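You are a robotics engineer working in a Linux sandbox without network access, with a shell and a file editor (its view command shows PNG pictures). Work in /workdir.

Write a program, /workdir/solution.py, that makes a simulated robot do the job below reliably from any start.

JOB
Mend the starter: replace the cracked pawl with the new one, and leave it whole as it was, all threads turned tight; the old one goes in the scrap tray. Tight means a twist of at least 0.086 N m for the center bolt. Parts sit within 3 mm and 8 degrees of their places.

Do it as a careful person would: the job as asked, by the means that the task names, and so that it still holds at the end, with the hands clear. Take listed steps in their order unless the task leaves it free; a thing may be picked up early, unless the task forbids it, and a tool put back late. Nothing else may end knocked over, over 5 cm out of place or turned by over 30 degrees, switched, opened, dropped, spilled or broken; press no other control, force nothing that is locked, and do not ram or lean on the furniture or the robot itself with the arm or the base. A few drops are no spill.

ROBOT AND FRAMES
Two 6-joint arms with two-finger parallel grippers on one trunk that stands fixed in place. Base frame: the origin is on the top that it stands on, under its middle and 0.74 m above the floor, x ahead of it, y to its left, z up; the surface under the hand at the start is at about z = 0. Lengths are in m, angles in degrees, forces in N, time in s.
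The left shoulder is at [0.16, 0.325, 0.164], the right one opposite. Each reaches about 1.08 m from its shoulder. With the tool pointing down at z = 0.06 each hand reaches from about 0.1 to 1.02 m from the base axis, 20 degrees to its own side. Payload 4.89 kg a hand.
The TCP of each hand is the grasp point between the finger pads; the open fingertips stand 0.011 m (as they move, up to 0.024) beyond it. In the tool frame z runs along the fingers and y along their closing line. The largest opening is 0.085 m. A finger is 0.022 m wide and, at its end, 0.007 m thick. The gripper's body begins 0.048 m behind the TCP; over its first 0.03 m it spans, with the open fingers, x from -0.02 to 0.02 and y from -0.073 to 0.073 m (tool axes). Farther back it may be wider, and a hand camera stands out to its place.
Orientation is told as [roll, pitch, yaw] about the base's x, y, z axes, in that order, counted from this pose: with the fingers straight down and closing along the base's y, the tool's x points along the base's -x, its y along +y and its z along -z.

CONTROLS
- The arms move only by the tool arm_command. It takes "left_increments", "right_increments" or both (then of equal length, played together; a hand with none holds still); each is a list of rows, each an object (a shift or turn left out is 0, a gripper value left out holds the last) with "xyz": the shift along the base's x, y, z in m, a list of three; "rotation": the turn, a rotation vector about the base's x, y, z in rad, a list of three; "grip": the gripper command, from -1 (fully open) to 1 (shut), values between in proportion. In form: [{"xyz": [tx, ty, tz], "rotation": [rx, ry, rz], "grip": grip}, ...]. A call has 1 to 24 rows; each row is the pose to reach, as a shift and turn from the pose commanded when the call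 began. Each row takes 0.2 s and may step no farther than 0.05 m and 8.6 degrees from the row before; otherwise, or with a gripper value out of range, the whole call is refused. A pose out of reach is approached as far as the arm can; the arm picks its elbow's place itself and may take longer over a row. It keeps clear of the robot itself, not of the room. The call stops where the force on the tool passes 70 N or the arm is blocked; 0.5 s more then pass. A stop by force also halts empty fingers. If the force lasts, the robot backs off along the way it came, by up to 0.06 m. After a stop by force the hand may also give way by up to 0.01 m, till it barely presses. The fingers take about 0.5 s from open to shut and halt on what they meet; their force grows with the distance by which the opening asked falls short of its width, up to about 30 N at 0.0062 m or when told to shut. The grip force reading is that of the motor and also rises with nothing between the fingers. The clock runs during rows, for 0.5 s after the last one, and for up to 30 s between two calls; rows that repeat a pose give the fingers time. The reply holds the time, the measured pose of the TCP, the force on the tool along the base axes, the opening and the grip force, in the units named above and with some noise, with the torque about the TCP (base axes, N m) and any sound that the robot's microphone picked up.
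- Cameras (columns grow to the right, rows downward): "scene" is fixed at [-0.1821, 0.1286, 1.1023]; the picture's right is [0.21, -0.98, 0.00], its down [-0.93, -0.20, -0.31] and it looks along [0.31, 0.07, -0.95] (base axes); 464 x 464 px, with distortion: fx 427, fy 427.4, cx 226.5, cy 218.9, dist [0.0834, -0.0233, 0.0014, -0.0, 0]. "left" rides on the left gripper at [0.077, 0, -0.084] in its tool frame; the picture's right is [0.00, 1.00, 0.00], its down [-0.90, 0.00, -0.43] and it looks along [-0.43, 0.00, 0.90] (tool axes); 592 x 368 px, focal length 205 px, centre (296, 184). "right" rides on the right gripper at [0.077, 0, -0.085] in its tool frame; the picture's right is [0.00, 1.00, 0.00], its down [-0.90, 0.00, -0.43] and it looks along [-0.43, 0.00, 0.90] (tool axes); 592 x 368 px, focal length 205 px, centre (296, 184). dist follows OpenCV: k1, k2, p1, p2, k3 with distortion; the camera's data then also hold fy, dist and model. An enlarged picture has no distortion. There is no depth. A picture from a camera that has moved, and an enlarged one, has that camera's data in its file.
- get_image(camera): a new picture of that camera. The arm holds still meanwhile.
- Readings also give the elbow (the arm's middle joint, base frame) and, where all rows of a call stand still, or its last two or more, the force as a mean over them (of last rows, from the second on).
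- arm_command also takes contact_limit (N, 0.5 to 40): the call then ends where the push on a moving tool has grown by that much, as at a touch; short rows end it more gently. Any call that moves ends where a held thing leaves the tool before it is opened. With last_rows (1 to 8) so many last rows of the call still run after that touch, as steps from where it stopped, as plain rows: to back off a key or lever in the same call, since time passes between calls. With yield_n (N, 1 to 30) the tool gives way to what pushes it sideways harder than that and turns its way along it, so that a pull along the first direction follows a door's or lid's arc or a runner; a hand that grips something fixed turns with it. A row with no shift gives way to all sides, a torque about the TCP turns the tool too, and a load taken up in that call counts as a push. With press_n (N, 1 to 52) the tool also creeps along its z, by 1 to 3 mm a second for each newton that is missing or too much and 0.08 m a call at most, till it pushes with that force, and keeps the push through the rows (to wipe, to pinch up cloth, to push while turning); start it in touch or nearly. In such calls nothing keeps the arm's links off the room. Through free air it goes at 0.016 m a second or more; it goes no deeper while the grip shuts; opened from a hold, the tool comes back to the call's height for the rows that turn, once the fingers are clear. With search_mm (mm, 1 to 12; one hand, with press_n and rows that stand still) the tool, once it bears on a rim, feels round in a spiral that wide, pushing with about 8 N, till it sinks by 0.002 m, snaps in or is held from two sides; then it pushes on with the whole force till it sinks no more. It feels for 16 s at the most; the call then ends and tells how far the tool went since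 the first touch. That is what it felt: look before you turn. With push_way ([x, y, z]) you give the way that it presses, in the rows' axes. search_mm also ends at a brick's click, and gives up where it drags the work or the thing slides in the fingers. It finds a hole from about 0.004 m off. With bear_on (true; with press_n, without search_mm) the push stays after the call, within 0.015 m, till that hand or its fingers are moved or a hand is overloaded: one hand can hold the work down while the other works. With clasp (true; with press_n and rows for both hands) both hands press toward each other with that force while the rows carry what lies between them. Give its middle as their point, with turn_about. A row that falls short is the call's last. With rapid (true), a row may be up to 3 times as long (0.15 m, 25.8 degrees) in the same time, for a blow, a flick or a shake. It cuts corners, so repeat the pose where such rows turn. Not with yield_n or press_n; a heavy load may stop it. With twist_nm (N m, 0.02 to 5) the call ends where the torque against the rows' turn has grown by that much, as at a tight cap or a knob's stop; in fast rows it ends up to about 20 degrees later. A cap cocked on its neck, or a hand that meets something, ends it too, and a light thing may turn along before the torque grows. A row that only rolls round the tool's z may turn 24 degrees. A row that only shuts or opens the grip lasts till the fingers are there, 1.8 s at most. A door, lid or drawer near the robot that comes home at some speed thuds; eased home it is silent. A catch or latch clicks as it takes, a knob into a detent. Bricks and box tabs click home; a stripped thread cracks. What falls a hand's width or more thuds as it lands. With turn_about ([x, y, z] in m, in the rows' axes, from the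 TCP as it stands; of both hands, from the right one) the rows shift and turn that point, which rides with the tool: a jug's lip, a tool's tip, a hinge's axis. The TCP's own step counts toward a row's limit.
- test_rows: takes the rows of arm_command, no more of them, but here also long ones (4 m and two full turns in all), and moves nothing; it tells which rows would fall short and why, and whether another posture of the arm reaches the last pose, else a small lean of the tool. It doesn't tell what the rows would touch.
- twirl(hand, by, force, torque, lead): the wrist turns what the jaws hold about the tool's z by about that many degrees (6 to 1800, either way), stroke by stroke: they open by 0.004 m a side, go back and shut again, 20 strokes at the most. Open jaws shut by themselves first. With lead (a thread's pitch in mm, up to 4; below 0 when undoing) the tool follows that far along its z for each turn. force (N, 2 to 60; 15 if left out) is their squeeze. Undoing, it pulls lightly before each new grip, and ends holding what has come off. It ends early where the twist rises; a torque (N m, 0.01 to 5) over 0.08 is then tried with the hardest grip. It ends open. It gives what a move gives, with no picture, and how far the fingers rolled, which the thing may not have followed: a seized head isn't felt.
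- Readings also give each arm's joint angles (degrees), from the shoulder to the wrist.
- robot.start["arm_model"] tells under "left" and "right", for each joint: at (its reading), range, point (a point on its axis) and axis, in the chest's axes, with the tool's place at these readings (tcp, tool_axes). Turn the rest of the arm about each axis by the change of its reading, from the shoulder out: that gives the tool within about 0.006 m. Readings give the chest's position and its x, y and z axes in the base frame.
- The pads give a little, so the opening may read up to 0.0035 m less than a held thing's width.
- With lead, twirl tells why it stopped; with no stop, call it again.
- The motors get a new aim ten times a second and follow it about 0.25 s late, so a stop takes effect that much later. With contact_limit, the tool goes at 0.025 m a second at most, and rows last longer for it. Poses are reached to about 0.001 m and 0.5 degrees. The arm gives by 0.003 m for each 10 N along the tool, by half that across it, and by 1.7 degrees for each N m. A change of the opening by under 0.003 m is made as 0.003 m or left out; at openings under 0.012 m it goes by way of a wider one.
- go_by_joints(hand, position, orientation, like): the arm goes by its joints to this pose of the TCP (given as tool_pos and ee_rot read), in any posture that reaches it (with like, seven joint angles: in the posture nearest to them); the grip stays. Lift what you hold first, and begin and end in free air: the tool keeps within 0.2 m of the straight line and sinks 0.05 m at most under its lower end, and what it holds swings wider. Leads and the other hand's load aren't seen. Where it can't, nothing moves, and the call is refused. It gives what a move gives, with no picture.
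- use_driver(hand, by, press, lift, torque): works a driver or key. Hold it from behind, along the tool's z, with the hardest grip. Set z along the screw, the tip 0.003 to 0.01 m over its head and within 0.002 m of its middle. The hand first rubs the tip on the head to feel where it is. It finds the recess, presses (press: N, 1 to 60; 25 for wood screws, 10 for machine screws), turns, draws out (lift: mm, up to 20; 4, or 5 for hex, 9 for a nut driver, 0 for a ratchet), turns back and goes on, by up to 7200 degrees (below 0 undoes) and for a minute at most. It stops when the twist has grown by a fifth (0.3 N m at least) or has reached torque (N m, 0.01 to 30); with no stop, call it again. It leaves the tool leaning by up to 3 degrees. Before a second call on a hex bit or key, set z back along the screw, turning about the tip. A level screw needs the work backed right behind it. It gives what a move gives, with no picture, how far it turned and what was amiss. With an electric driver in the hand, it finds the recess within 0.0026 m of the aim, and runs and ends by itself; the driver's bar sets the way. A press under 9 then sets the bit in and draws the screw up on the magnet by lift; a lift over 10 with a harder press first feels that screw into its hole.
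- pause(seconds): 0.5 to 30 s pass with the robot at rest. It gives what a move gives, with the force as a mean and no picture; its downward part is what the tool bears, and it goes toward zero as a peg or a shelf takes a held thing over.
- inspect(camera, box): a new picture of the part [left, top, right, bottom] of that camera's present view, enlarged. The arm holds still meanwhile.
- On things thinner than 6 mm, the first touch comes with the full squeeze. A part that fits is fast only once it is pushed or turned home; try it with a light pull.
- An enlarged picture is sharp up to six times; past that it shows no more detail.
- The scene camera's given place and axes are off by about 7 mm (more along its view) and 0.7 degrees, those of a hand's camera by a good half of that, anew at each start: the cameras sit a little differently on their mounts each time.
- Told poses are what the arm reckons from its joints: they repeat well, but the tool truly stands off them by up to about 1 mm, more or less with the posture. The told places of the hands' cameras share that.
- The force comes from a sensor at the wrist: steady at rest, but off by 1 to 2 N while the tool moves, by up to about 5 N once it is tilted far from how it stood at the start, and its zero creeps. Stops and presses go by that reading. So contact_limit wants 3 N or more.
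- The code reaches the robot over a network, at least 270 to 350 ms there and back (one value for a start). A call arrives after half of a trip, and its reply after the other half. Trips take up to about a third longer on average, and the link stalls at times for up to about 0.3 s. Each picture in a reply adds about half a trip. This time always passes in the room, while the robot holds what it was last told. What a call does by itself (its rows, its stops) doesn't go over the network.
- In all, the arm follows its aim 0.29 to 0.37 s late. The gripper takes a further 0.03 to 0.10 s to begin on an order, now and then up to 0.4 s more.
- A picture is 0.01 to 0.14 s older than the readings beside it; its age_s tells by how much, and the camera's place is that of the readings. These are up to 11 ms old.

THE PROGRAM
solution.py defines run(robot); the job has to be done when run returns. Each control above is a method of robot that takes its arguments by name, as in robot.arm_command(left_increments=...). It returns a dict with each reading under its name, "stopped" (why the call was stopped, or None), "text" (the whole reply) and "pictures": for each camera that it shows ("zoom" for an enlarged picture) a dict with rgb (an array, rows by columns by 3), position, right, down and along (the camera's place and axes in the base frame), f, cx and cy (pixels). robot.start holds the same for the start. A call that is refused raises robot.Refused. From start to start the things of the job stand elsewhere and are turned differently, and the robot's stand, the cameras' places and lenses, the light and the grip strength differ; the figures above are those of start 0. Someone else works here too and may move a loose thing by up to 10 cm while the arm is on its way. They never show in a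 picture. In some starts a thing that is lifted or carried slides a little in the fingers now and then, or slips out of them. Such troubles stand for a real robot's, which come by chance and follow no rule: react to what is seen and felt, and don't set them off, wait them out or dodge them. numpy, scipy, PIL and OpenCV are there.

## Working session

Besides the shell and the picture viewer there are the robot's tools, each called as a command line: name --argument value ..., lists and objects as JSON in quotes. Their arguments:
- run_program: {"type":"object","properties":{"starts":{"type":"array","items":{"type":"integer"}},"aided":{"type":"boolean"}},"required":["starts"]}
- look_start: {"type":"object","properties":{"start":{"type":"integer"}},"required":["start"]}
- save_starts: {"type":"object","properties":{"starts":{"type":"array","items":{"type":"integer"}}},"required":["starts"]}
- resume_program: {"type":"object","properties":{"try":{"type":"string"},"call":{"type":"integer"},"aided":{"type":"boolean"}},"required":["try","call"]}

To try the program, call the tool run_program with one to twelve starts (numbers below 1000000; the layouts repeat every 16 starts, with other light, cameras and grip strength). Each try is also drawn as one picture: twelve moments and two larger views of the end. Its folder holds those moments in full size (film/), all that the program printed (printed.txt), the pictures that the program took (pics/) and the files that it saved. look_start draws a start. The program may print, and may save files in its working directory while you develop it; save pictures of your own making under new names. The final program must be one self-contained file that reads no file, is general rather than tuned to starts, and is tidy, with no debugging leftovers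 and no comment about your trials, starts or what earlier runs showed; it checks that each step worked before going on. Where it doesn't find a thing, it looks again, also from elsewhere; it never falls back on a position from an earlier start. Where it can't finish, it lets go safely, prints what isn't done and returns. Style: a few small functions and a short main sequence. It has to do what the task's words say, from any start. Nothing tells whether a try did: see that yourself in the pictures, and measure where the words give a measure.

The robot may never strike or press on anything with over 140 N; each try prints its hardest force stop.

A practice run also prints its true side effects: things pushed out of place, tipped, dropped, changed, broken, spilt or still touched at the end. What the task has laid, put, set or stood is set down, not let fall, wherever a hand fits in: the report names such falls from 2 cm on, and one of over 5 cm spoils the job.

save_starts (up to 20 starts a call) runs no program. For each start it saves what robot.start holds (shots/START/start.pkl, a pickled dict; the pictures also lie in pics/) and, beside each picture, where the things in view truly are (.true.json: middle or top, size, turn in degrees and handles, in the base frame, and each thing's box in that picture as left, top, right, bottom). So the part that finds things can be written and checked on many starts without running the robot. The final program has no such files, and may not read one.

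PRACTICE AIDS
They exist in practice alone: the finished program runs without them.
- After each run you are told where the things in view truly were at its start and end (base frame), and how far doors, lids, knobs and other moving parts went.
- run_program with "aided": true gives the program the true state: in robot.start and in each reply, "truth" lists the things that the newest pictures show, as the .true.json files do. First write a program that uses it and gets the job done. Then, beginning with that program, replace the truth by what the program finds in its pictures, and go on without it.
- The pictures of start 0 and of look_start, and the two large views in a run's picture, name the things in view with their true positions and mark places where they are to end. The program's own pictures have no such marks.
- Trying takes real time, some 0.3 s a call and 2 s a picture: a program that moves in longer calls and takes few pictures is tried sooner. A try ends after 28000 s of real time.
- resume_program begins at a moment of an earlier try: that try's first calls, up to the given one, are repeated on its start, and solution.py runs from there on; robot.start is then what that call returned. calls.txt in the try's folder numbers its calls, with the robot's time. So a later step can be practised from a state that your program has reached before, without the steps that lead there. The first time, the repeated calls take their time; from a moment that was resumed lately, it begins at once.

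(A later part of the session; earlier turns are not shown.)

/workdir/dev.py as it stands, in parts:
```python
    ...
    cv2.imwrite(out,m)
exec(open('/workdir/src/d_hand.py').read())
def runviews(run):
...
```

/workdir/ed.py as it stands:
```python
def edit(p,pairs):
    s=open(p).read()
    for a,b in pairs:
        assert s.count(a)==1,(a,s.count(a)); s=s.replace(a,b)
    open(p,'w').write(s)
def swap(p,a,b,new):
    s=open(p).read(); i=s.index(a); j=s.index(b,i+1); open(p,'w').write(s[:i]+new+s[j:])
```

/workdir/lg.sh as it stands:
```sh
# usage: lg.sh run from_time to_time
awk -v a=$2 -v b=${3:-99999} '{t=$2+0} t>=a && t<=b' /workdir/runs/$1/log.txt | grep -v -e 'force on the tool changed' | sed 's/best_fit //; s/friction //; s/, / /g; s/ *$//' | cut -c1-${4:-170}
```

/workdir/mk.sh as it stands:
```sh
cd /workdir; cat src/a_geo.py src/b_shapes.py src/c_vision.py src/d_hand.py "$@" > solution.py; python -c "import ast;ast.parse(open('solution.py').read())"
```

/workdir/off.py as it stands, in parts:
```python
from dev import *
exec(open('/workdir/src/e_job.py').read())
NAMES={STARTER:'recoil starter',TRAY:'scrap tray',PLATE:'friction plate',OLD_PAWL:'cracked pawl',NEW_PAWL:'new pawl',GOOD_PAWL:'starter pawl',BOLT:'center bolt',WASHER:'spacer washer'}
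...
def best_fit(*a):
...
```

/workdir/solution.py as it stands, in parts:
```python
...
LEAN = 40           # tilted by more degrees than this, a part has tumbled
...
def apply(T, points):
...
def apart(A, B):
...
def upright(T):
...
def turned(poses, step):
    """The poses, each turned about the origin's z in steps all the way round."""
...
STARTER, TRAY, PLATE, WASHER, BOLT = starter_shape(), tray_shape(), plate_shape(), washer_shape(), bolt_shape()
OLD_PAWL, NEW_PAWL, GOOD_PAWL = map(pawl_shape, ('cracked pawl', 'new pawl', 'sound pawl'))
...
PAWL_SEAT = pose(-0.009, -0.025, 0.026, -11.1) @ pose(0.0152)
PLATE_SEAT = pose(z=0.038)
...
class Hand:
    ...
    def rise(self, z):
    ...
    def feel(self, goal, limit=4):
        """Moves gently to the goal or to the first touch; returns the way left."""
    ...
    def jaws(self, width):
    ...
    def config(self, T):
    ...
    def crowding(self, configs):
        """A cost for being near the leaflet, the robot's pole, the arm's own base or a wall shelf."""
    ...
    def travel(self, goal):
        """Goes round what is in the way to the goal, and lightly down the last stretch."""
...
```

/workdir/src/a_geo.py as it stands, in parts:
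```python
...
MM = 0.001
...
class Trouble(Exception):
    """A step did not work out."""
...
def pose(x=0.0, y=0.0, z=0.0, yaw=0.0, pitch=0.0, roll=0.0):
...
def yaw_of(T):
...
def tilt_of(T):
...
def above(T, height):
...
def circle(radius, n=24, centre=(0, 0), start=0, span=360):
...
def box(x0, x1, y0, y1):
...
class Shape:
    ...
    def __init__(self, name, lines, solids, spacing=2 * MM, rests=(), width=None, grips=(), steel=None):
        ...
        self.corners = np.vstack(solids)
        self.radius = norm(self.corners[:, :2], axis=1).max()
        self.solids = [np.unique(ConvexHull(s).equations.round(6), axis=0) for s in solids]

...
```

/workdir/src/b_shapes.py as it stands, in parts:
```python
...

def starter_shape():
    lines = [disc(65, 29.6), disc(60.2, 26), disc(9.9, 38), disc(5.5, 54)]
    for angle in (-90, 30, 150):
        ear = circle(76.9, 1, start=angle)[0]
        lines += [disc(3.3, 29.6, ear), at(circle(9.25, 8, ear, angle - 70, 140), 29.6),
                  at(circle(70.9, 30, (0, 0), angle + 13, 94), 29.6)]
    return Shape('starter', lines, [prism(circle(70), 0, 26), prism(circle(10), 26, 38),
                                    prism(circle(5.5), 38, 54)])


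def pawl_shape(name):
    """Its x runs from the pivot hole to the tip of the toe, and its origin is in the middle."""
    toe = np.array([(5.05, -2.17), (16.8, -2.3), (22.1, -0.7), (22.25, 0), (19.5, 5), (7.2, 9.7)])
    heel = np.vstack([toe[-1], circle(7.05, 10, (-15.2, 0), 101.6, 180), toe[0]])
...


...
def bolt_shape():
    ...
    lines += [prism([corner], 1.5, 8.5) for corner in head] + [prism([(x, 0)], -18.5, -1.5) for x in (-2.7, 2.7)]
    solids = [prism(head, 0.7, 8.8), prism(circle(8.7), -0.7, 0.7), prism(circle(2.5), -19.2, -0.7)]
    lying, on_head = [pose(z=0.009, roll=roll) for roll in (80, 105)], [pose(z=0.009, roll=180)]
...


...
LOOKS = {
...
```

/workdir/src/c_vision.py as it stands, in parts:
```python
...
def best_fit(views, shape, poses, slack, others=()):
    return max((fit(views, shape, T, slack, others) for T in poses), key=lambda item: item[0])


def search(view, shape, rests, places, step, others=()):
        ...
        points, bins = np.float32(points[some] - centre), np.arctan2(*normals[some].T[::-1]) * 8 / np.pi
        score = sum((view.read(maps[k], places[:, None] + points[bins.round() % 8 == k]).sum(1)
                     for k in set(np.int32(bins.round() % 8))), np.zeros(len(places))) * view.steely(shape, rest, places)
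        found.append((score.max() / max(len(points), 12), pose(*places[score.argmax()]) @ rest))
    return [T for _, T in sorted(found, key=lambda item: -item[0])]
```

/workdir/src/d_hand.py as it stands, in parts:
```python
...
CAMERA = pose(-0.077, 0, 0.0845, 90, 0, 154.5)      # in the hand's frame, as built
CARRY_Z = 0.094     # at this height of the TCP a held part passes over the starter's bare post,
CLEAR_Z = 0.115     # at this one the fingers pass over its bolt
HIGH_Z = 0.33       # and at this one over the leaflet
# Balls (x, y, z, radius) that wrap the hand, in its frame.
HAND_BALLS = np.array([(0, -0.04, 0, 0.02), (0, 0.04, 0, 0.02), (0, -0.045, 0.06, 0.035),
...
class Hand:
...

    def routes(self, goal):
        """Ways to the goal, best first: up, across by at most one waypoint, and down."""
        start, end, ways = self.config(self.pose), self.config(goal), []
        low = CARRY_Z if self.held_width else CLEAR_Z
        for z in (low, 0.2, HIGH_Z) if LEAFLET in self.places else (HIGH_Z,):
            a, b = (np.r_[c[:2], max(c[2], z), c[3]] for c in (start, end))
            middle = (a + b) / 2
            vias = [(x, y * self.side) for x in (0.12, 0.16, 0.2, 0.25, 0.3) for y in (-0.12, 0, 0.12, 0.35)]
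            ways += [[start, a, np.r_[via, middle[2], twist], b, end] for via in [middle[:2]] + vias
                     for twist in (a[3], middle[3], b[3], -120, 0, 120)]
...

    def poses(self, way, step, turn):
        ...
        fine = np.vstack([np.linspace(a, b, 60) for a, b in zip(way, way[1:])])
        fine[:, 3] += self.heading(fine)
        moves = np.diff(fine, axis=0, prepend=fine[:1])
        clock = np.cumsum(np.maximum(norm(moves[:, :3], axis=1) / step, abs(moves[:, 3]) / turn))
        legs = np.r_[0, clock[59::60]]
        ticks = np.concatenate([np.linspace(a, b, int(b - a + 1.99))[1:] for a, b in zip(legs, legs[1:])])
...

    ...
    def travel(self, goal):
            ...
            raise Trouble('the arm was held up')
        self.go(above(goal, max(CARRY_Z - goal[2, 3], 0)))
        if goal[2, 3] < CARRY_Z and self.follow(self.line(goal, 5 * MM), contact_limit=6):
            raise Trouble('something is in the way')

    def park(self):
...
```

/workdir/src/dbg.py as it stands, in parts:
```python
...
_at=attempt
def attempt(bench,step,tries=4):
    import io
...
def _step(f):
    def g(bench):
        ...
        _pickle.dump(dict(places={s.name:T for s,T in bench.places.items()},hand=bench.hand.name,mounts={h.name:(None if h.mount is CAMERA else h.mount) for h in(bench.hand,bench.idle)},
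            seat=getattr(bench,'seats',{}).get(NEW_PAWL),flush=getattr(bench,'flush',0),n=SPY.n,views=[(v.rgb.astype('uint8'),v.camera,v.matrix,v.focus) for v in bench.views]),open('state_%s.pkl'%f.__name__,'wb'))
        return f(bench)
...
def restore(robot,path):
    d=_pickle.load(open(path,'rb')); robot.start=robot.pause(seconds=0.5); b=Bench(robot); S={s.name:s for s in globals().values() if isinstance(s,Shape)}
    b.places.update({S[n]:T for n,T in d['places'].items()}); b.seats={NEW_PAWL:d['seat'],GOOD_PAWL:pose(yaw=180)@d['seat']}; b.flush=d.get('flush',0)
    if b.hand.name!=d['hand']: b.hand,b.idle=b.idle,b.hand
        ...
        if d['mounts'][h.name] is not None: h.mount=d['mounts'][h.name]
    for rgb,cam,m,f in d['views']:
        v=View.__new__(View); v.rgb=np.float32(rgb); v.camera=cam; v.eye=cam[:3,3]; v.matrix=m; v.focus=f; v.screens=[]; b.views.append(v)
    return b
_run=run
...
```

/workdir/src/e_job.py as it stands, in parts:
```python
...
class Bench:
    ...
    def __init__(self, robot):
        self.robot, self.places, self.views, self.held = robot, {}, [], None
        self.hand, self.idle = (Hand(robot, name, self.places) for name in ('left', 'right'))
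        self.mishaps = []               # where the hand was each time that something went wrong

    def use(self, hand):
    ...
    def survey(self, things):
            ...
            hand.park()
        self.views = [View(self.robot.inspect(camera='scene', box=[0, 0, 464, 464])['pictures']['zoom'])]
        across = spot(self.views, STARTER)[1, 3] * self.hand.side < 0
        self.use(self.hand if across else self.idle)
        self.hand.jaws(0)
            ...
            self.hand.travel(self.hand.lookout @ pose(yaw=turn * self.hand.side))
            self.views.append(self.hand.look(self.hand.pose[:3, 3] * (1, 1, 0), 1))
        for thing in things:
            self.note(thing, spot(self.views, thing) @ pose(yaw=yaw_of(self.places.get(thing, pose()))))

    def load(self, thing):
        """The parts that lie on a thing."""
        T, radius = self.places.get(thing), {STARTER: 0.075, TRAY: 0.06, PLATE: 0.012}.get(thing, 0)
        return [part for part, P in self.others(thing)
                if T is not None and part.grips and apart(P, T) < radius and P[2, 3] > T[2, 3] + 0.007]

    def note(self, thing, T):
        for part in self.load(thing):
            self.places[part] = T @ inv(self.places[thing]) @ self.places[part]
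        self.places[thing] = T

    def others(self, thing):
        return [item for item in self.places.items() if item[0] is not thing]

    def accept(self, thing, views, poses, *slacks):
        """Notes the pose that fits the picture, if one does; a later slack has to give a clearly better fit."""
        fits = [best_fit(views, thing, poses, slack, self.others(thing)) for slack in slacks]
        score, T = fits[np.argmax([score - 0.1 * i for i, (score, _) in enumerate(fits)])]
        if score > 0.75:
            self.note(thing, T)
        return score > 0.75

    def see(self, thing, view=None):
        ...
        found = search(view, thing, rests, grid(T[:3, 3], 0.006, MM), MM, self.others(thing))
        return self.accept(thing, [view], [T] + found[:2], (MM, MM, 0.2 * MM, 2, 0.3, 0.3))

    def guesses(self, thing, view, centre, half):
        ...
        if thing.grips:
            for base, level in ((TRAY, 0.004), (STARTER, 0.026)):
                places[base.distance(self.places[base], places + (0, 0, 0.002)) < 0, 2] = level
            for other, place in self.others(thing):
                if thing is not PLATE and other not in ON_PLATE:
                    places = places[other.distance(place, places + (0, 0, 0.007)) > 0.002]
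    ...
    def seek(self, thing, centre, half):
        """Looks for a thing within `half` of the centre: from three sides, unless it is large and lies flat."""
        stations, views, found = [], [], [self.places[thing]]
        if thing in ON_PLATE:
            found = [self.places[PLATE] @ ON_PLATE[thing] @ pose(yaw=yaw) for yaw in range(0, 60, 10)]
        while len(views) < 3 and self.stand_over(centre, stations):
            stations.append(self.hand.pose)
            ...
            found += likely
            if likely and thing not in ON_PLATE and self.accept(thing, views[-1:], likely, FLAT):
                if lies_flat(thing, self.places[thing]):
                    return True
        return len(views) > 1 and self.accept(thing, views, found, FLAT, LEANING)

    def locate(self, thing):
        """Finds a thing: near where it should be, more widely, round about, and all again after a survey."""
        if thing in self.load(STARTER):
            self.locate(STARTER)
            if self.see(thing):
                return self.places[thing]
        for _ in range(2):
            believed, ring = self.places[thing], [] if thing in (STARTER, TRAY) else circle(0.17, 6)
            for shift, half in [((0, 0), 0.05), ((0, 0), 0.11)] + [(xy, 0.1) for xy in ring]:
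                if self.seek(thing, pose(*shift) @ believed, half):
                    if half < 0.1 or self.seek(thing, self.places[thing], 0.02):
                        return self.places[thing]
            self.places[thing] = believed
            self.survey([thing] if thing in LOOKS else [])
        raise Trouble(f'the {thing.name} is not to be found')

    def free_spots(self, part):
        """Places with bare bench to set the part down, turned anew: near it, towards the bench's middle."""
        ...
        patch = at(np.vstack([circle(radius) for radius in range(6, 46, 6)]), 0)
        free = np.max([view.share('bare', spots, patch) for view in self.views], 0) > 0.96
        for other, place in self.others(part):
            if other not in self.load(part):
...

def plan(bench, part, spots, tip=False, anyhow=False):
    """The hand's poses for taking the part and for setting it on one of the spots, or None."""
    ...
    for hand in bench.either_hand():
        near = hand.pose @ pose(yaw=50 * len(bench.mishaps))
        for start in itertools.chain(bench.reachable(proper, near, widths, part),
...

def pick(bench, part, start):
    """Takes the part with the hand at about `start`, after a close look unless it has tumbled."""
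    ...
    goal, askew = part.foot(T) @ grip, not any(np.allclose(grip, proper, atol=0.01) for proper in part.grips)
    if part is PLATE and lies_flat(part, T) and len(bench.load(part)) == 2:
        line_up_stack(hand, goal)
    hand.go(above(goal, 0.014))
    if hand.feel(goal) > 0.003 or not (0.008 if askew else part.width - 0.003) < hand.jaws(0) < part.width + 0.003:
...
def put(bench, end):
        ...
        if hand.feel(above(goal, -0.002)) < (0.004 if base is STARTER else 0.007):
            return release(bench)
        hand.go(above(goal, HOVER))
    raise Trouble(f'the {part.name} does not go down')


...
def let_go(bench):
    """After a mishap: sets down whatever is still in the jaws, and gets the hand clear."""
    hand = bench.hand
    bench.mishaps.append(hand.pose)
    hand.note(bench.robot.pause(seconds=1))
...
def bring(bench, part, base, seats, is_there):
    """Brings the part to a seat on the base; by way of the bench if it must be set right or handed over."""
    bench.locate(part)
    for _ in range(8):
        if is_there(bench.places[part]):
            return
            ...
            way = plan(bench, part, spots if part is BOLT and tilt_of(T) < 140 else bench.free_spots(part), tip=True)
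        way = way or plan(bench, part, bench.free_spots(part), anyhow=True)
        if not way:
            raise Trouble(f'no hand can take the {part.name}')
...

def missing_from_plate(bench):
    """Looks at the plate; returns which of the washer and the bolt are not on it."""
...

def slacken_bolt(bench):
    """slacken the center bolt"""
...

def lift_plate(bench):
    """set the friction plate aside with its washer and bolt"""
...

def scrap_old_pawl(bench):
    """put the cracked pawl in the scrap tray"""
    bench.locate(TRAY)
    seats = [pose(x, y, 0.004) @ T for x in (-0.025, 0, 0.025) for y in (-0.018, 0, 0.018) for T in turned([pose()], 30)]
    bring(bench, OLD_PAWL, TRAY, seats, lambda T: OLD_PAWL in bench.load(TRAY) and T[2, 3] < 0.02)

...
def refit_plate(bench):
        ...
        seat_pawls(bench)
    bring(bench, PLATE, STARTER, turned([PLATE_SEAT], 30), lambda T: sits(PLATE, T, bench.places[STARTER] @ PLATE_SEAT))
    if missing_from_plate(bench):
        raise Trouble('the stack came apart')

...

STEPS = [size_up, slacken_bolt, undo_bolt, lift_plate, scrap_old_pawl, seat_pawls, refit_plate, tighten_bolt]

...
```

```bash
cd /workdir; sh lg.sh 031_start55 322 400 230 | head -20; sed -n 100,108p runs/031_start55/calls.txt; for r in runs/028_start* runs/031_start* runs/030_start*; do echo $r $(grep -a 'best_fit v[0-9]* starter' $r/log.txt | sed 's/.*| starter \[[^]]*\] y\([-0-9]*\).*/\1/' | uniq | head -12 | tr '\n' ' '); done
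```

```text
[105 322] feel left 0.5 at [53.7 -181.7 90.5 78.1 -0.3 0.1] F [-1.0 1.5 -1.1]
[107 325] ===== lift_plate
[112 332] travel left [84.2 -164.2 124.7 29.8] tw 104 crowd 0.0
[114 333] v7 starter 1.00 [53.4 -182.0 0.1 -3.5 -0.1 0.0] | starter [67 -191 27] y-123 t0;
[116 336] v8 plate 0.97 [53.4 -182.0 38.0 -3.4 -0.1 -0.2] | plate [53 -182 44] y-123 t0;
[118 336] plan plate () {} ([53.4 -182.0 66.4 26.6 0.0 0.0] [160.0 -105.0 28.5 -108.4 0.0 0.0])
[123 344] travel left [53.7 -182.1 88.4 26.6] tw 104 crowd 0.0
[125 346] v9 plate 0.98 [53.7 -181.9 38.1 -3.4 -0.4 -0.1] | plate [53 -182 44] y-123 t0;
[127 350] feel left 0.6 at [53.6 -182.3 66.8 26.6 0.1 0.1] F [-0.8 0.5 -0.1]
[128 351] jaws 30.0 gf 26.6
[129 354] feel left 0.6 at [53.3 -181.7 88.8 26.6 0.1 0.0] F [-0.1 0.6 -1.5]
[133 364] travel left [160.5 -105.1 50.5 -108.3] tw -44 crowd 0.0
[134 367] feel left 2.2 at [160.3 -104.9 28.7 -108.4 0.0 0.0] F [0.2 0.1 0.0]
[138 371] v10 plate 0.98 [160.2 -105.1 0.1 -138.3 -0.1 -0.1] | plate [160 -105 6] y102 t0;
[140 373] v11 center bolt 0.92 [160.6 -104.9 20.3 -117.7 -0.0 0.1] | bolt [160 -105 15] y121 t0;
[140 373] v12 spacer washer 0.98 [160.2 -105.2 15.7 -138.2 -0.1 -0.1] | washer [160 -105 15] y101 t0;
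[140 373] ===== scrap_old_pawl
[146 386] travel left [25.0 141.3 125.0 -59.8] tw 9 crowd 0.0
[148 387] v13 scrap tray 0.96 [14.8 170.1 0.0 -90.0 0.0 0.0] | tray [15 170 15] y90 t0;
[154 399] travel left [23.3 -164.5 125.1 150.2] tw -129 crowd 0.0
100 293.1 s arm_command
101 294.2 s arm_command
102 295.6 s arm_command
103 297.7 s arm_command
104 320.4 s twirl
105 322.5 s arm_command
106 323.9 s arm_command
107 325.0 s arm_command
108 325.4 s test_rows
runs/028_start33 -66 -65 -66 -65 -66 -67 -68
runs/028_start34 99 100 98 90
runs/028_start35 91 92
runs/028_start37 -104 -103 -104
runs/028_start38 102
runs/028_start40 -84 -83 -86 -85 -86
runs/028_start41 109 110 109
runs/028_start42 -88 -87 -88 -89
runs/028_start44 86
runs/028_start45 97 99 100 63
runs/028_start46 89 90 91 90
runs/028_start47 142 143 141
runs/031_start33 -66 -65
runs/031_start48 -90 -89
runs/031_start50 99 100
runs/031_start51 91 93
runs/031_start52 -108 -107
runs/031_start53 -104 -103 -102
runs/031_start55 137 138 -123
runs/031_start56 -84 -83
runs/031_start57 109 110
runs/031_start59 95 96 97
runs/031_start61 97 98
runs/031_start62 89 90 89 88
runs/030_start33 -66 -65
runs/030_start48 -90 -89 -88
runs/030_start50 99 100
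runs/030_start51 91 92
runs/030_start52 -108
runs/030_start53 -104 -103
runs/030_start55 137
runs/030_start56 -84 -85 -84
runs/030_start57 109
runs/030_start59 95 96 97
runs/030_start61 97 98 99
runs/030_start62 89
```

```bash
cd /workdir; grep -a -n -B9 -m1 'starter \[[^]]*\] y63' runs/028_start45/log.txt | grep -v travel | cut -c1-220; echo; grep -a -B7 -m1 'starter \[[^]]*\] y90' runs/028_start34/log.txt | grep -v travel| cut -c1-220; cat runs/028_start45/printed.txt | tail -8
```

```text
94-[253 527] ===== fit_new_pawl
96-[260 537] best_fit v25 new pawl 0.99 [209.2, 32.3, 6.0, 164.2, -0.0, 0.1] | pawl [209, 30, 6] y175 t0; 
98-[269 551] best_fit v26 new pawl 0.99 [209.4, 32.3, 6.0, 164.1, -0.0, 0.1] | pawl [209, 30, 6] y175 t0; 
99-[271 555] feel left 0.3 at [209.2, 32.3, 24.3, -105.9, -0.2, 0.2] F [0.0, 0.2, -0.7] 
100-[272 557] jaws 44.1 gf 38.9 
101-[273 560] feel left 0.4 at [209.2, 32.6, 46.5, -105.9, -0.2, 0.2] F [0.3, 0.7, -0.9] 
103:[279 569] best_fit v27 starter 0.45 [63.5, -228.1, -0.0, -144.7, -0.4, -0.3] | starter [52, -216, 27] y63 t0; 

[379 708] best_fit v34 starter 1.00 [52.7, -173.6, 0.5, 98.1, -0.0, 0.0] | starter [36, -176, 27] y98 t0; 
[382 714]    stop: stopped in row 6 (right hand): the force on the tool changed by as much as was asked; the commanded pose now lies on the row's lin
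[382 714] feel left 7.3 at [52.8, -173.2, 94.3, 114.8, 0.1, -0.1] F [-0.4, 0.2, 0.7] 
[382 714] touch_bolt 3.3 | bolt [53, -174, 56] y-171 t0; washer [52, -174, 54] y62 t0; plate [53, -174, 44] y63 t0; starter [36, -176, 27] y98 t0; 
[385 718] feel left 0.1 at [52.7, -173.3, 88.3, 114.8, 0.1, -0.1] F [-0.7, 0.8, 0.0] 
[395 798] best_fit v35 starter 1.00 [53.5, -173.9, 0.4, 90.1, 0.1, -0.1] | starter [37, -174, 27] y90 t0; 
While trying to set the new pawl on its pin: the starter is not where it was.
While trying to set the new pawl on its pin: the starter is not where it was.
While trying to set the new pawl on its pin: the starter is not where it was.
While trying to set the new pawl on its pin: the starter is not where it was.
Not done: set the new pawl on its pin; put the friction plate, washer and bolt back; tighten the center bolt.
end 755.9 cpu 38
```

```bash
cd /workdir; sh lg.sh 028_start45 330 580 200 | grep -v 'feel left 0' | head -50
```

```text
[112 333] travel left [99.9 -217.8 125.2 30.3] tw 105 crowd 0.0
[114 334] v7 starter 1.00 [69.4 -234.7 0.2 -140.5 0.0 -0.0] | starter [53 -237 27] y99 t0;
[116 337] v8 plate 0.98 [69.2 -234.6 38.0 -140.4 -0.1 -0.0] | plate [69 -235 44] y99 t0;
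[123 344] travel left [69.4 -234.5 88.5 39.5] tw 117 crowd 0.0
[125 345] v9 plate 0.99 [69.0 -234.5 38.0 -140.4 0.1 0.1] | plate [69 -235 44] y99 t0;
[128 350] jaws 30.0 gf 38.5
[133 361] travel left [160.1 -134.9 50.6 -5.3] tw 61 crowd 0.0
[134 364] feel left 1.6 at [160.3 -135.3 28.0 -5.3 -0.1 0.0] F [-0.2 -0.6 0.4]
[138 368] v10 plate 0.95 [160.4 -135.1 -0.6 174.8 0.3 0.1] | plate [160 -135 6] y55 t0;
[140 370] v11 center bolt 0.95 [161.0 -135.9 31.2 161.7 0.4 0.6] | bolt [160 -135 15] y163 t0;
[140 370] v12 spacer washer 0.89 [160.3 -135.3 15.0 174.4 0.3 0.1] | washer [160 -135 15] y55 t0;
[140 370] ===== scrap_old_pawl
[145 378] travel left [21.6 138.1 125.2 -59.9] tw 10 crowd 0.0
[147 379] v13 scrap tray 0.96 [15.2 169.7 -0.0 -90.0 0.0 -0.0] | tray [15 170 15] y90 t0;
[153 391] travel left [38.8 -217.1 125.2 149.9] tw -130 crowd 0.0
[155 392] v14 starter 1.00 [69.0 -233.9 0.1 -140.5 -0.1 -0.0] | starter [53 -237 27] y100 t0;
[157 394] v15 cracked pawl 0.22 [41.0 -218.9 32.1 -156.5 -0.0 -0.1] | pawl [93 -224 32] y100 t0;
[159 396] v16 cracked pawl 1.00 [95.3 -223.6 32.1 88.0 -0.1 0.0] | pawl [93 -224 32] y100 t0;
[163 411] travel left [270.0 860.2 330.5 90.0] tw 10 crowd 0.0
[166 418] travel right [219.9 0.1 330.1 -90.0] tw -142 crowd 0.0
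[169 420] v17 fingers 0.99 [219.6 0.4 331.1 -90.1 -0.2 0.0] |
[173 420] route NONE right [95.3 -223.6 50.5 28.0]
[177 420] route NONE right [95.3 -223.6 50.5 43.0]
[181 420] route NONE right [95.3 -223.6 50.5 58.0]
[185 420] route NONE right [95.3 -223.6 50.5 -122.0]
[188 433] travel right [270.0 -859.8 329.9 -90.3] tw -10 crowd 0.0
[196 447] travel left [95.3 -223.5 72.8 -122.2] tw -47 crowd 0.0
[198 448] v18 cracked pawl 1.00 [95.4 -223.9 32.1 88.3 0.2 0.2] | pawl [93 -224 32] y100 t0;
[201 454]    stop: stopped in row 1 (left hand): the force on the tool passed its limit at 70 N (the readings are from after the stop); the commanded
[201 454] jaws 12.8 gf 38.5
[202 457] feel left 1.2 at [95.7 -224.5 71.4 -121.7 -0.1 0.1] F [0.0 0.0 -0.1]
[206 464] travel left [219.8 -225.3 46.1 -76.7] tw -12 crowd 0.0
[207 467] feel left 5.3 at [219.8 -225.2 27.7 -76.7 0.2 -0.0] F [0.7 -0.1 0.5]
[211 471] v19 cracked pawl 0.40 [217.0 -230.3 9.3 122.0 -0.1 0.0] | pawl [221 -231 6] y109 t0;
[215 471] route NONE left [219.8 -260.1 125.0 -90.0]
[220 478] travel left [237.5 -254.7 125.3 -60.3] tw 4 crowd 0.0
[222 480] v20 cracked pawl 0.98 [223.7 -230.5 5.9 98.2 0.0 -0.2] | pawl [221 -231 6] y109 t0;
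[233 494] travel left [223.7 -230.6 46.1 8.2] tw 73 crowd 0.0
[235 495] v21 cracked pawl 0.92 [223.9 -230.6 5.9 97.7 -0.0 -0.2] | pawl [221 -231 6] y109 t0;
[238 502] jaws 44.1 gf 38.2
[244 516] travel left [15.2 144.9 50.6 -60.2] tw 11 crowd 0.0
[246 517] v22 scrap tray 0.94 [15.0 169.9 -0.1 -90.0 0.1 -0.0] | tray [15 170 15] y90 t0;
[248 519] v23 cracked pawl 0.90 [15.3 144.9 32.0 29.9 -0.2 -0.5] | pawl [14 147 32] y41 t0;
[249 523] feel left 1.7 at [15.1 144.4 28.3 -60.2 -0.1 0.1] F [0.4 0.2 0.5]
[253 527] v24 cracked pawl 0.88 [15.2 144.7 9.7 29.9 -0.2 -0.1] | pawl [13 146 10] y41 t0;
[253 527] ===== fit_new_pawl
[258 536] travel left [176.6 28.1 124.7 -179.7] tw -125 crowd 0.0
[260 537] v25 new pawl 0.99 [209.2 32.3 6.0 164.2 -0.0 0.1] | pawl [209 30 6] y175 t0;
[267 550] travel left [209.7 32.0 46.5 -105.9] tw -56 crowd 0.0
[269 551] v26 new pawl 0.99 [209.4 32.3 6.0 164.1 -0.0 0.1] | pawl [209 30 6] y175 t0;
```

```bash
cd /workdir; rm -rf src_v3; cp -r src src_v3; cat > p1.py <<'EOF'
from ed import *
edit('src/a_geo.py',[("""        self.radius = norm(self.corners[:, :2], axis=1).max()
""","""        self.radius = norm(solids[0][:, :2], axis=1).max()
""")])
swap('src/b_shapes.py','def starter_shape','def pawl_shape','''def starter_shape():
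    lines = [disc(65, 29.6), disc(60.2, 26), disc(9.9, 38), disc(5.5, 54)]
    solids = [prism(circle(70), 0, 26), prism(circle(10), 26, 38), prism(circle(5.5), 38, 54),
              prism(box(-10, 10, 68, 98), 0, 22), prism(box(-40, 40, 98, 117), 0, 22)]
    for angle in (-90, 30, 150):
        ear = circle(76.9, 1, start=angle)[0]
        solids += [prism(circle(9, 8, ear), 0, 29)]
        lines += [disc(3.3, 29.6, ear), at(circle(9.25, 8, ear, angle - 70, 140), 29.6),
                  at(circle(70.9, 30, (0, 0), angle + 13, 94), 29.6)]
    return Shape('starter', lines, solids)


''')
edit('src/b_shapes.py',[
("solids = [prism(head, 0.7, 8.8), prism(circle(8.7), -0.7, 0.7), ","solids = [prism(circle(8.7), -0.7, 0.7), prism(head, 0.7, 8.8), "),
])
edit('src/c_vision.py',[
("""    return max((fit(views, shape, T, slack, others) for T in poses), key=lambda item: item[0])
""","""    \"\"\"The best fit from any of the poses; the first one is preferred.\"\"\"
    fits = [fit(views, shape, T, slack, others) for T in poses]
    return fits[np.argmax([score - 0.02 * (i > 0) for i, (score, _) in enumerate(fits)])]
"""),
("""        score = sum((view.read(maps[k], places[:, None] + points[bins.round() % 8 == k]).sum(1)
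                     for k in set(np.int32(bins.round() % 8))), np.zeros(len(places))) * view.steely(shape, rest, places)
""","""        score = np.zeros(len(places))
        for k in set(np.int32(bins.round() % 8)):
            score += view.read(maps[k], places[:, None] + points[bins.round() % 8 == k]).sum(1)
        score *= view.steely(shape, rest, places)
""")])
edit('src/d_hand.py',[
("""CARRY_Z = 0.094     # at this height of the TCP a held part passes over the starter's bare post,
CLEAR_Z = 0.115     # at this one the fingers pass over its bolt
HIGH_Z = 0.33       # and at this one over the leaflet
""","""LOW_Z = 0.064       # at this height of the TCP a held part passes over the starter's rim and the tray,
POST_Z = 0.088      # at this one over the starter's bare post;
CLEAR_Z = 0.115     # at this one the fingers pass over its bolt,
HIGH_Z = 0.33       # and at this one over the leaflet
"""),
("""    def routes(self, goal):
""","""    def floor(self, places):
        \"\"\"The least height of the TCP for crossing these places; parts are carried no higher than need be.\"\"\"
        if not self.held_width:
            return CLEAR_Z
        return np.interp(norm(places[..., :2] - self.places[STARTER][:2, 3], axis=-1), [0.045, 0.1], [POST_Z, LOW_Z])

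    def routes(self, goal):
"""),
("""        low = CARRY_Z if self.held_width else CLEAR_Z
        for z in (low, 0.2, HIGH_Z) if LEAFLET in self.places else (HIGH_Z,):
            a, b = (np.r_[c[:2], max(c[2], z), c[3]] for c in (start, end))
            middle = (a + b) / 2
""","""        for z in (LOW_Z, 0.2, HIGH_Z) if LEAFLET in self.places else (HIGH_Z,):
            a, b = (np.r_[c[:2], max(c[2], z, self.floor(c)), c[3]] for c in (start, end))
            middle = (a + b) / 2
            level = z if self.held_width else middle[2]
"""),
("np.r_[via, middle[2], twist]","np.r_[via, level, twist]"),
("""        fine[:, 3] += self.heading(fine)
""","""        fine[:, 3] += self.heading(fine)
        if self.held_width:
            fine[60:180, 2] = np.maximum(way[2][2], self.floor(fine[60:180]))
"""),
("""        self.go(above(goal, max(CARRY_Z - goal[2, 3], 0)))
        if goal[2, 3] < CARRY_Z and self.follow(self.line(goal, 5 * MM), contact_limit=6):
            raise Trouble('something is in the way')
""","""        last = (min(self.floor(goal[:3, 3]), 0.094) if tilt_of(goal) < 5 else 0.094) - goal[2, 3]
        self.go(above(goal, max(last, 0)))
        if last > 0 and self.follow(self.line(goal, 5 * MM), contact_limit=6):
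            raise Trouble('something is in the way')
""")])
EOF
python p1.py; grep -n CARRY_Z src/*.py
```

```text
(no output)
```

```bash
cd /workdir; cat > p2.py <<'EOF'
from ed import *
edit('src/d_hand.py',[
("last = (min(self.floor(goal[:3, 3]), 0.094) if tilt_of(goal) < 5 else 0.094) - goal[2, 3]",
 "last = (self.floor(goal[:3, 3]) if tilt_of(goal) < 5 else CLEAR_Z) - goal[2, 3]"),
("if last > 0 and self.follow","if last > MM and self.follow")])
p='src/e_job.py'
edit(p,[
("""        self.robot, self.places, self.views, self.held = robot, {}, [], None
""","""        self.robot, self.places, self.held = robot, {}, None
"""),
("""        self.mishaps = []               # where the hand was each time that something went wrong
""","""        self.surveys = []               # the pictures of each look over the whole bench
        self.mishaps = []               # where the hand was each time that something went wrong
"""),
("""        self.views = [View(self.robot.inspect(camera='scene', box=[0, 0, 464, 464])['pictures']['zoom'])]
        across = spot(self.views, STARTER)[1, 3] * self.hand.side < 0
""","""        views = [View(self.robot.inspect(camera='scene', box=[0, 0, 464, 464])['pictures']['zoom'])]
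        across = spot(views, STARTER)[1, 3] * self.hand.side < 0
"""),
("""            self.views.append(self.hand.look(self.hand.pose[:3, 3] * (1, 1, 0), 1))
        for thing in things:
            self.note(thing, spot(self.views, thing) @ pose(yaw=yaw_of(self.places.get(thing, pose()))))
""","""            views.append(self.hand.look(self.hand.pose[:3, 3] * (1, 1, 0), 1))
        self.surveys.append(views)
        for thing in things:
            self.note(thing, spot(views, thing) @ pose(yaw=yaw_of(self.places.get(thing, pose()))))

    def strays(self):
        \"\"\"Where the bench was bare at the first survey and is not at the last, though nothing is known there.\"\"\"
        spots, patch = grid((0.1, 0, 0), 0.35, 0.004), at(np.vstack([circle(radius, 8) for radius in (2, 5, 8)]), 4)
        first, last = (np.max([view.share('bare', spots, patch) for view in self.surveys[i]], 0) for i in (0, -1))
        change, found = (first - last) * (abs(spots[:, 0] - 0.1) < 0.25), []
        for thing, T in self.places.items():
            change[thing.distance(T, spots + (0, 0, 0.006)) < 0.004] = 0
        while len(found) < 5 and change.max() > 0.2:
            found.append(pose(*spots[change.argmax()]))
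            change[norm(spots - spots[change.argmax()], axis=1) < 0.04] = 0
        return found
"""),
("""    def accept(self, thing, views, poses, *slacks):
        \"\"\"Notes the pose that fits the picture, if one does; a later slack has to give a clearly better fit.\"\"\"
        fits = [best_fit(views, thing, poses, slack, self.others(thing)) for slack in slacks]
        score, T = fits[np.argmax([score - 0.1 * i for i, (score, _) in enumerate(fits)])]
        if score > 0.75:
            self.note(thing, T)
        return score > 0.75
""","""    def accept(self, thing, views, poses, least, *slacks):
        \"\"\"Notes the pose that fits the pictures, if one does; a later slack has to give a clearly better fit.\"\"\"
        fits = [best_fit(views, thing, poses, slack, self.others(thing)) for slack in slacks]
        score, T = fits[np.argmax([score - 0.04 * i for i, (score, _) in enumerate(fits)])]
        if score > least:
            self.note(thing, T)
        return score > least
"""),
("[T] + found[:2], (MM,","[T] + found[:2], 0.75, (MM,"),
("""            for base, level in ((TRAY, 0.004), (STARTER, 0.026)):
                places[base.distance(self.places[base], places + (0, 0, 0.002)) < 0, 2] = level
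""","""            for base, level in ((TRAY, 0.004), (STARTER, 0.026)):
                gap = base.distance(self.places[base], places + (0, 0, 0.002))
                places = np.vstack([places[gap > 0], places[gap < thing.radius / 2] + (0, 0, level)])
"""),
("""        stations, views, found = [], [], [self.places[thing]]
        if thing in ON_PLATE:
            found = [self.places[PLATE] @ ON_PLATE[thing] @ pose(yaw=yaw) for yaw in range(0, 60, 10)]
""","""        stations, views = [], []
        if thing in ON_PLATE:
            found = [self.places[PLATE] @ ON_PLATE[thing] @ pose(yaw=yaw) for yaw in range(0, 60, 10)]
        else:
            found = [self.places[thing]]
"""),
("views[-1:], likely, FLAT)","views[-1:], likely, 0.88, FLAT)"),
("views, found, FLAT, LEANING)","views, found, 0.8, FLAT, LEANING)"),
("""        free = np.max([view.share('bare', spots, patch) for view in self.views], 0) > 0.96
""","""        free = np.max([view.share('bare', spots, patch) for view in self.surveys[-1]], 0) > 0.96
        for stray in self.strays():
            free &= norm(spots - stray[:3, 3], axis=1) > 0.075
"""),
])
swap(p,'    def locate(self','    def free_spots','''    def locate(self, thing):
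        """Finds a thing: where it should be, at a stray mark, on the starter, round about; again after a survey."""
        if thing in self.load(STARTER):
            self.locate(STARTER)
            if self.see(thing):
                return self.places[thing]
        for _ in range(2):
            believed = self.places[thing] if thing in self.places else self.mishaps[-1]
            areas = [(believed, 0.05)] + [(stray, 0.03) for stray in self.strays()]
            for centre, half in areas + [(self.places[STARTER], 0.07), (believed, 0.11)]:
                if self.seek(thing, centre, half) and (half < 0.1 or self.seek(thing, self.places[thing], 0.02)):
                    return self.places[thing]
            self.survey([thing] if thing in LOOKS else [])
        raise Trouble(f'the {thing.name} is not to be found')

''')
EOF
python p2.py; sed -n 1,5p off.py; cat off.py | head -40
```

```text
from dev import *
exec(open('/workdir/src/e_job.py').read())
NAMES={STARTER:'recoil starter',TRAY:'scrap tray',PLATE:'friction plate',OLD_PAWL:'cracked pawl',NEW_PAWL:'new pawl',GOOD_PAWL:'starter pawl',BOLT:'center bolt',WASHER:'spacer washer'}
class FH:
    def __init__(s,v): s.v=v
from dev import *
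exec(open('/workdir/src/e_job.py').read())
NAMES={STARTER:'recoil starter',TRAY:'scrap tray',PLATE:'friction plate',OLD_PAWL:'cracked pawl',NEW_PAWL:'new pawl',GOOD_PAWL:'starter pawl',BOLT:'center bolt',WASHER:'spacer washer'}
class FH:
    def __init__(s,v): s.v=v
    def look(s,*a): return s.v
def fake(run,n):
    v,d=lv(run,n); b=Bench.__new__(Bench); b.places=dict(d['others']); b.places[SHAPES[d['shape']]]=d['T']; b.hand=FH(v); b.mishaps=[]
    return b,v,d
def tru(d,s):
    t=d['truth'].get(NAMES[s]); return t and (np.round(np.array(t['centre'])*1000).tolist(),t['yaw'],t['tilt'])
_bf=best_fit; LAST=[]
def best_fit(*a):
    r=_bf(*a); LAST.append(round(float(r[0]),2)); return r
def snap(k,run='030',tag='0'):
    d=pickle.load(open(f'/workdir/runs/{run}_start{k}/snap_{tag}.pkl','rb')); vs=[]
    for e in d['views']:
        v=View.__new__(View); v.rgb=np.float32(cv2.imdecode(e['rgb'],1)); v.camera=e['camera']; v.eye=v.camera[:3,3]; v.matrix=e['matrix']; v.focus=e['focus']
        v.screens=[(fingers_shape(w),T) for w,T in e['screens']]; v.half=e['half']; vs.append(v)
    d['places']={SHAPES[n]:T for n,T in d['places'].items()}
    return vs,d
def crop(im,v,p,z,h=0.028,size=200):
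    u,w=(v.project(np.array(p))+.5)*z; r=h*v.scale(np.array(p))*z
    M=np.float32([[size/2/r,0,size/2-u*size/2/r],[0,size/2/r,size/2-w*size/2/r]]); return cv2.warpAffine(im,M,(size,size),flags=cv2.INTER_CUBIC)
KS=[33,48,50,51,52,53,55,56,57,59,61,62]
```

```bash
cd /workdir; cat > p3.py <<'EOF'
from ed import *
p='src/e_job.py'
edit(p,[
("""        self.robot, self.places, self.held = robot, {}, None
""","""        self.robot, self.places, self.held, self.mishaps = robot, {}, None, 0
"""),
("""        self.mishaps = []               # where the hand was each time that something went wrong
""",""),
("believed = self.places[thing] if thing in self.places else self.mishaps[-1]","believed = self.places.get(thing, self.places.get(PLATE))"),
("yaw=50 * len(bench.mishaps)","yaw=50 * bench.mishaps"),
("bench.mishaps.append(hand.pose)","bench.mishaps += 1"),
("""    release(bench)
    hand.rise(CLEAR_Z)
""","""    release(bench)
    hand.rise(CLEAR_Z)
    bench.survey([])
"""),
("and gets the hand clear.","and looks the bench over."),
("""    bench.locate(part)
    for _ in range(8):
""","""    if base:
        bench.locate(base)
    bench.locate(part)
    for _ in range(8):
"""),
("""    bench.locate(TRAY)
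    seats = [pose(x, y, 0.004) @ T for x in (-0.025, 0, 0.025) for y in (-0.018, 0, 0.018) for T in turned([pose()], 30)]
""","""    seats = [pose(x, y, 0.004, yaw) for x in (-0.025, 0, 0.025) for y in (-0.018, 0, 0.018)
             for yaw in range(0, 360, 30)]
"""),
("""    if part is PLATE and lies_flat(part, T) and len(bench.load(part)) == 2:
        line_up_stack(hand, goal)
""","""    if part is PLATE and lies_flat(part, T) and len(bench.load(part)) == 2 and not line_up_stack(hand, goal):
        raise Trouble('the washer or the bolt is not on the plate')
"""),
("tries=4","tries=6"),
("undo_bolt, lift_plate,","undo_bolt, find_pawls, lift_plate,"),
])
swap(p,'def plan(','def pick(','''def ways_to_move(bench, part, spots, tip, anyhow):
    """Pairs of the working hand's poses for taking the part and for setting it on one of the spots."""
    T, foot = bench.places[part], part.foot(bench.places[part])
    proper, askew = ([foot @ grip for grip in grips] for grips in (part.grips, turned(part.grips[:1], 15)))
    if part is BOLT and tip and tilt_of(T) < 140:
        proper = [foot @ SLANTED]
    elif tilt_of(T) > LEAN:
        proper = [S for S in proper if abs(S[:3, 1] @ T[:3, 2]) < 0.25 and (not tip or S[:3, 0] @ T[:3, 2] < 0.3)]
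    near, widths = bench.hand.pose @ pose(yaw=50 * bench.mishaps), [part.width + PLAY, part.width]
    starts = (bench.reachable(askew, near, widths + [0.025, 0.01], part) if anyhow
              else bench.reachable(proper, near, widths, part))
    for start in starts:
        grip = inv(foot) @ start
        if tip:
            grip = upright(grip) @ pose(pitch=TIP)
            corners = apply(grip @ inv(start) @ T, part.corners)
            lowest = corners[corners[:, 2] < corners[:, 2].min() + 0.0025]
            grip = pose(*-lowest[:, :2].mean(0), 0.003 - lowest[:, 2].min()) @ grip
        for end in itertools.islice(bench.reachable([spot @ grip for spot in spots], start, widths, part), 1):
            yield start, end


def plan(bench, part, spots, tip=False, anyhow=False):
    """The roomier of the first two ways in which a hand can move the part to one of the spots, or None."""
    for hand in bench.either_hand():
        ways = list(itertools.islice(ways_to_move(bench, part, spots, tip, anyhow), 2))
        if ways:
            return min(ways, key=lambda way: round(sum(hand.crowding(hand.config(T)) for T in way)))


def line_up_stack(hand, goal):
    """Pinches plate, washer and bolt from one stand and crosswise onto one axis; tells whether all were felt."""
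    wide, felt = hand.width, True
    for turn in (np.copysign(90, -hand.config(goal)[3]), 0):
        hand.go(above(goal @ pose(yaw=turn), HOVER))
        for height, width in ((0, 0.03), (0.0097, 0.021), (0.019, 0.0135)):
            if hand.feel(above(goal @ pose(yaw=turn), height)) > 0.003:
                return False
            felt &= abs(hand.jaws(0) - width) < 0.003
            hand.jaws(width + PLAY)
        hand.jaws(wide)
    return felt


''')
edit(p,[("""        way = way or plan(bench, part, bench.free_spots(part), anyhow=True)
""","""        way = way or plan(bench, part, bench.free_spots(part))
        way = way or part not in ON_PLATE and plan(bench, part, bench.free_spots(part), anyhow=True)
""")])
swap(p,'def missing_from_plate','def slacken_bolt','''def in_stack(bench, part):
    """Whether the washer or the bolt is known to be in its place on the plate."""
    return (part in bench.load(PLATE) and apart(bench.places[part], bench.places[PLATE]) < 0.0045
            and tilt_of(bench.places[part]) < 25)


def missing_from_plate(bench):
    """Looks at the plate; returns which of the washer and the bolt are not in their places on it."""
    plate, load = bench.places[PLATE], bench.load(PLATE)
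    elsewhere = {part: T for part, T in bench.places.items() if part not in load}
    loose = 0.006 * sits(PLATE, plate, bench.places[STARTER] @ PLATE_SEAT)
    bench.places.update({WASHER: plate @ ON_PLATE[WASHER], BOLT: above(plate @ ON_PLATE[BOLT], loose)})
    view = bench.hand.look(bench.places[WASHER][:3, 3], 0.035)
    for part in (BOLT, WASHER):
        if not bench.see(part, view):
            del bench.places[part]
            bench.places.update({part: elsewhere[part]} if part in elsewhere else {})
    return [part for part in ON_PLATE if not in_stack(bench, part)]


def straighten_stack(bench):
    """Nudges a shaken washer and bolt back to the middle of the plate."""
    hand, grips = bench.hand, [bench.places[PLATE] @ grip for grip in PLATE.grips]
    for goal in itertools.islice(bench.reachable(grips, hand.pose, [0.06], PLATE), 1):
        hand.jaws(0.06)
        hand.travel(above(goal, HOVER))
        line_up_stack(hand, goal)
        bench.locate(PLATE)


def size_up(bench):
    """find the starter, the new pawl and the tray"""
    bench.places.clear()
    bench.survey(list(LOOKS))
    bench.places[PLATE] = bench.locate(STARTER) @ PLATE_SEAT
    bench.places.update({part: bench.places[PLATE] @ T for part, T in ON_PLATE.items()})


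''')
swap(p,'def lift_plate','def scrap_old_pawl','''def find_pawls(bench):
    """tell the cracked pawl from the sound one, which is the whiter"""
    starter = bench.locate(STARTER)
    view = bench.hand.look(starter[:3, 3], 0.06)
    toes = np.array([apply(starter @ seat, np.array([0.017, 0.001, 0.012])) for seat in turned([PAWL_SEAT], 60)])
    turn = 60 * view.read(cv2.blur(view.rgb[..., 2], (7, 7)), toes).argmax()
    half = turn % 120 * 3           # the three ears look alike: it is the pawls that tell the starter's turn
    starter = bench.places[STARTER] = starter @ pose(yaw=turn - half)
    bench.seats = {NEW_PAWL: pose(yaw=half + 180) @ PAWL_SEAT, GOOD_PAWL: pose(yaw=half) @ PAWL_SEAT}
    for pawl, seat in zip((OLD_PAWL, GOOD_PAWL), bench.seats.values()):
        bench.places[pawl] = starter @ seat @ pawl.rests[0]


def lift_plate(bench):
    """set the friction plate aside with its washer and bolt"""
    bring(bench, PLATE, None, [], lambda T: lies_flat(PLATE, T))
    missing = missing_from_plate(bench)
    if missing and WASHER in bench.load(PLATE):
        straighten_stack(bench)
        missing = missing_from_plate(bench)
    if len(missing) == 2:
        bring(bench, BOLT, None, [], lambda T: apart(T, bench.places[PLATE]) > 0.03)
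    for part in missing:
        bring(bench, part, PLATE, turned([pose(z=0.012)], 15), lambda T: in_stack(bench, part))


''')
EOF
python p3.py; sed -i "s/views=\[(v.rgb.astype('uint8'),v.camera,v.matrix,v.focus) for v in bench.views\]/surveys=[[(v.rgb.astype('uint8'),v.camera,v.matrix,v.focus) for v in vs] for vs in bench.surveys[:1]+bench.surveys[1:][-1:]]/; s/def attempt(bench,step,tries=4)/def attempt(bench,step,tries=6)/" src/dbg.py
python - <<'EOF'
from ed import *
edit('src/dbg.py',[("""    for rgb,cam,m,f in d['views']:
        v=View.__new__(View); v.rgb=np.float32(rgb); v.camera=cam; v.eye=cam[:3,3]; v.matrix=m; v.focus=f; v.screens=[]; b.views.append(v)
""","""    for vs in d['surveys']:
        b.surveys.append([])
        for rgb,cam,m,f in vs:
            v=View.__new__(View); v.rgb=np.float32(rgb); v.camera=cam; v.eye=cam[:3,3]; v.matrix=m; v.focus=f; v.screens=[]; b.surveys[-1].append(v)
"""),("b.seats={NEW_PAWL:d['seat'],GOOD_PAWL:pose(yaw=180)@d['seat']};","b.seats=d['seat'] is not None and {NEW_PAWL:d['seat'],GOOD_PAWL:pose(yaw=180)@d['seat']};")])
EOF
sh mk.sh src/e_job.py src/dbg.py; awk 'length>120{print FILENAME":"FNR}' src/[a-e]_*.py; python -m pyflakes solution.py 2>&1 | head; cat t21.py
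```

```text
src/e_job.py:493
python3.13: No module named pyflakes
from off import *
import glob,re
from multiprocessing import Pool
def one(run):
    o={}
    for l in open(f'runs/{run}/log.txt'):
        m=re.search(r'best_fit v(\d+) (center bolt|spacer washer|friction plate|new pawl|cracked pawl) (\d\.\d\d)',l)
        if m and float(m[3])>0.75:
            b,v,d=fake(run,int(m[1])); th=SHAPES[m[2]]
            if BOLT in b.places: b.places[BOLT]=b.places[BOLT]@pose(z=-0.0118)
            if v.focus<600: continue
            b.see(th,v); o.setdefault(m[2][-5:],[]).append('%s>%.2f'%(m[3][2:],LAST[-1]))
    return run[4:]+' '+' | '.join(k+' '+' '.join(v).replace('0.','') for k,v in o.items())
with Pool(2) as p:
    for o in p.imap(one,[r[5:] for r in sorted(glob.glob('runs/028_*')) if r[-2:] not in ('44',)]): print(o)
```

```bash
cd /workdir; python - <<'EOF'
from ed import *
edit('src/e_job.py',[("""    bring(bench, PLATE, STARTER, turned([PLATE_SEAT], 30), lambda T: sits(PLATE, T, bench.places[STARTER] @ PLATE_SEAT))
""","""    bring(bench, PLATE, STARTER, turned([PLATE_SEAT], 30),
          lambda T: sits(PLATE, T, bench.places[STARTER] @ PLATE_SEAT))
""")])
EOF
awk 'length>120{print FILENAME":"FNR": "$0}' src/[a-e]_*.py
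cat > e12.py <<'EOF'
def exp(robot):
    b=Bench(robot); size_up(b); touch_bolt(b,-90); h=b.hand
    top=h.aim; h.go(above(top,0.004)); h.jaws(0.024); h.feel(above(top,-0.006)); h.jaws(0)
    h.follow([h.aim@pose(yaw=-y) for y in np.linspace(0,70,20)])
    h.jaws(0.03); h.rise(0.13); h.look(h.pose[:3,3],1); print(tru('recoil starter'))
EOF
sh mk.sh src/e_job.py src/dbg.py e12.py
```

```text
src/e_job.py:494: STEPS = [size_up, slacken_bolt, undo_bolt, find_pawls, lift_plate, scrap_old_pawl, seat_pawls, refit_plate, tighten_bolt]
```

run_program --starts '[55]' --aided true

```text
start 55: the program ran to its end; ended at 99 s after 59 calls; force stops 0; side effects: none; picture: runs/032_start55/film.png
truly, at the start (base frame, m): recoil starter middle [0.043, -0.195, 0.027], turned 137.0 degrees; new pawl middle [0.242, -0.12, 0.006], turned -92.0 degrees; friction plate middle [0.054, -0.183, 0.044], turned 137.0 degrees; spacer washer middle [0.054, -0.183, 0.054], turned 137.0 degrees; center bolt middle [0.054, -0.183, 0.053], turned 137.0 degrees; cracked pawl middle [0.068, -0.16, 0.032], turned 137.0 degrees
truly, at the end (base frame, m): recoil starter middle [0.038, -0.185, 0.027], turned 95.0 degrees; new pawl middle [0.242, -0.12, 0.006], turned -92.0 degrees; starter pawl middle [0.029, -0.192, 0.032], turned -85.0 degrees; friction plate middle [0.055, -0.184, 0.044], turned 95.0 degrees; spacer washer middle [0.055, -0.184, 0.054], turned 95.0 degrees; center bolt middle [0.055, -0.184, 0.053], turned 85.0 degrees; cracked pawl middle [0.08, -0.176, 0.032], turned 95.0 degrees; recoil starter leaflet middle [-0.265, -0.219, 0.133], turned 81.0 degrees; scrap tray middle [0.015, 0.17, 0.015], turned 90.0 degrees
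starter [38, -185, 27] y95 t0;
end 98.2 cpu 6
```

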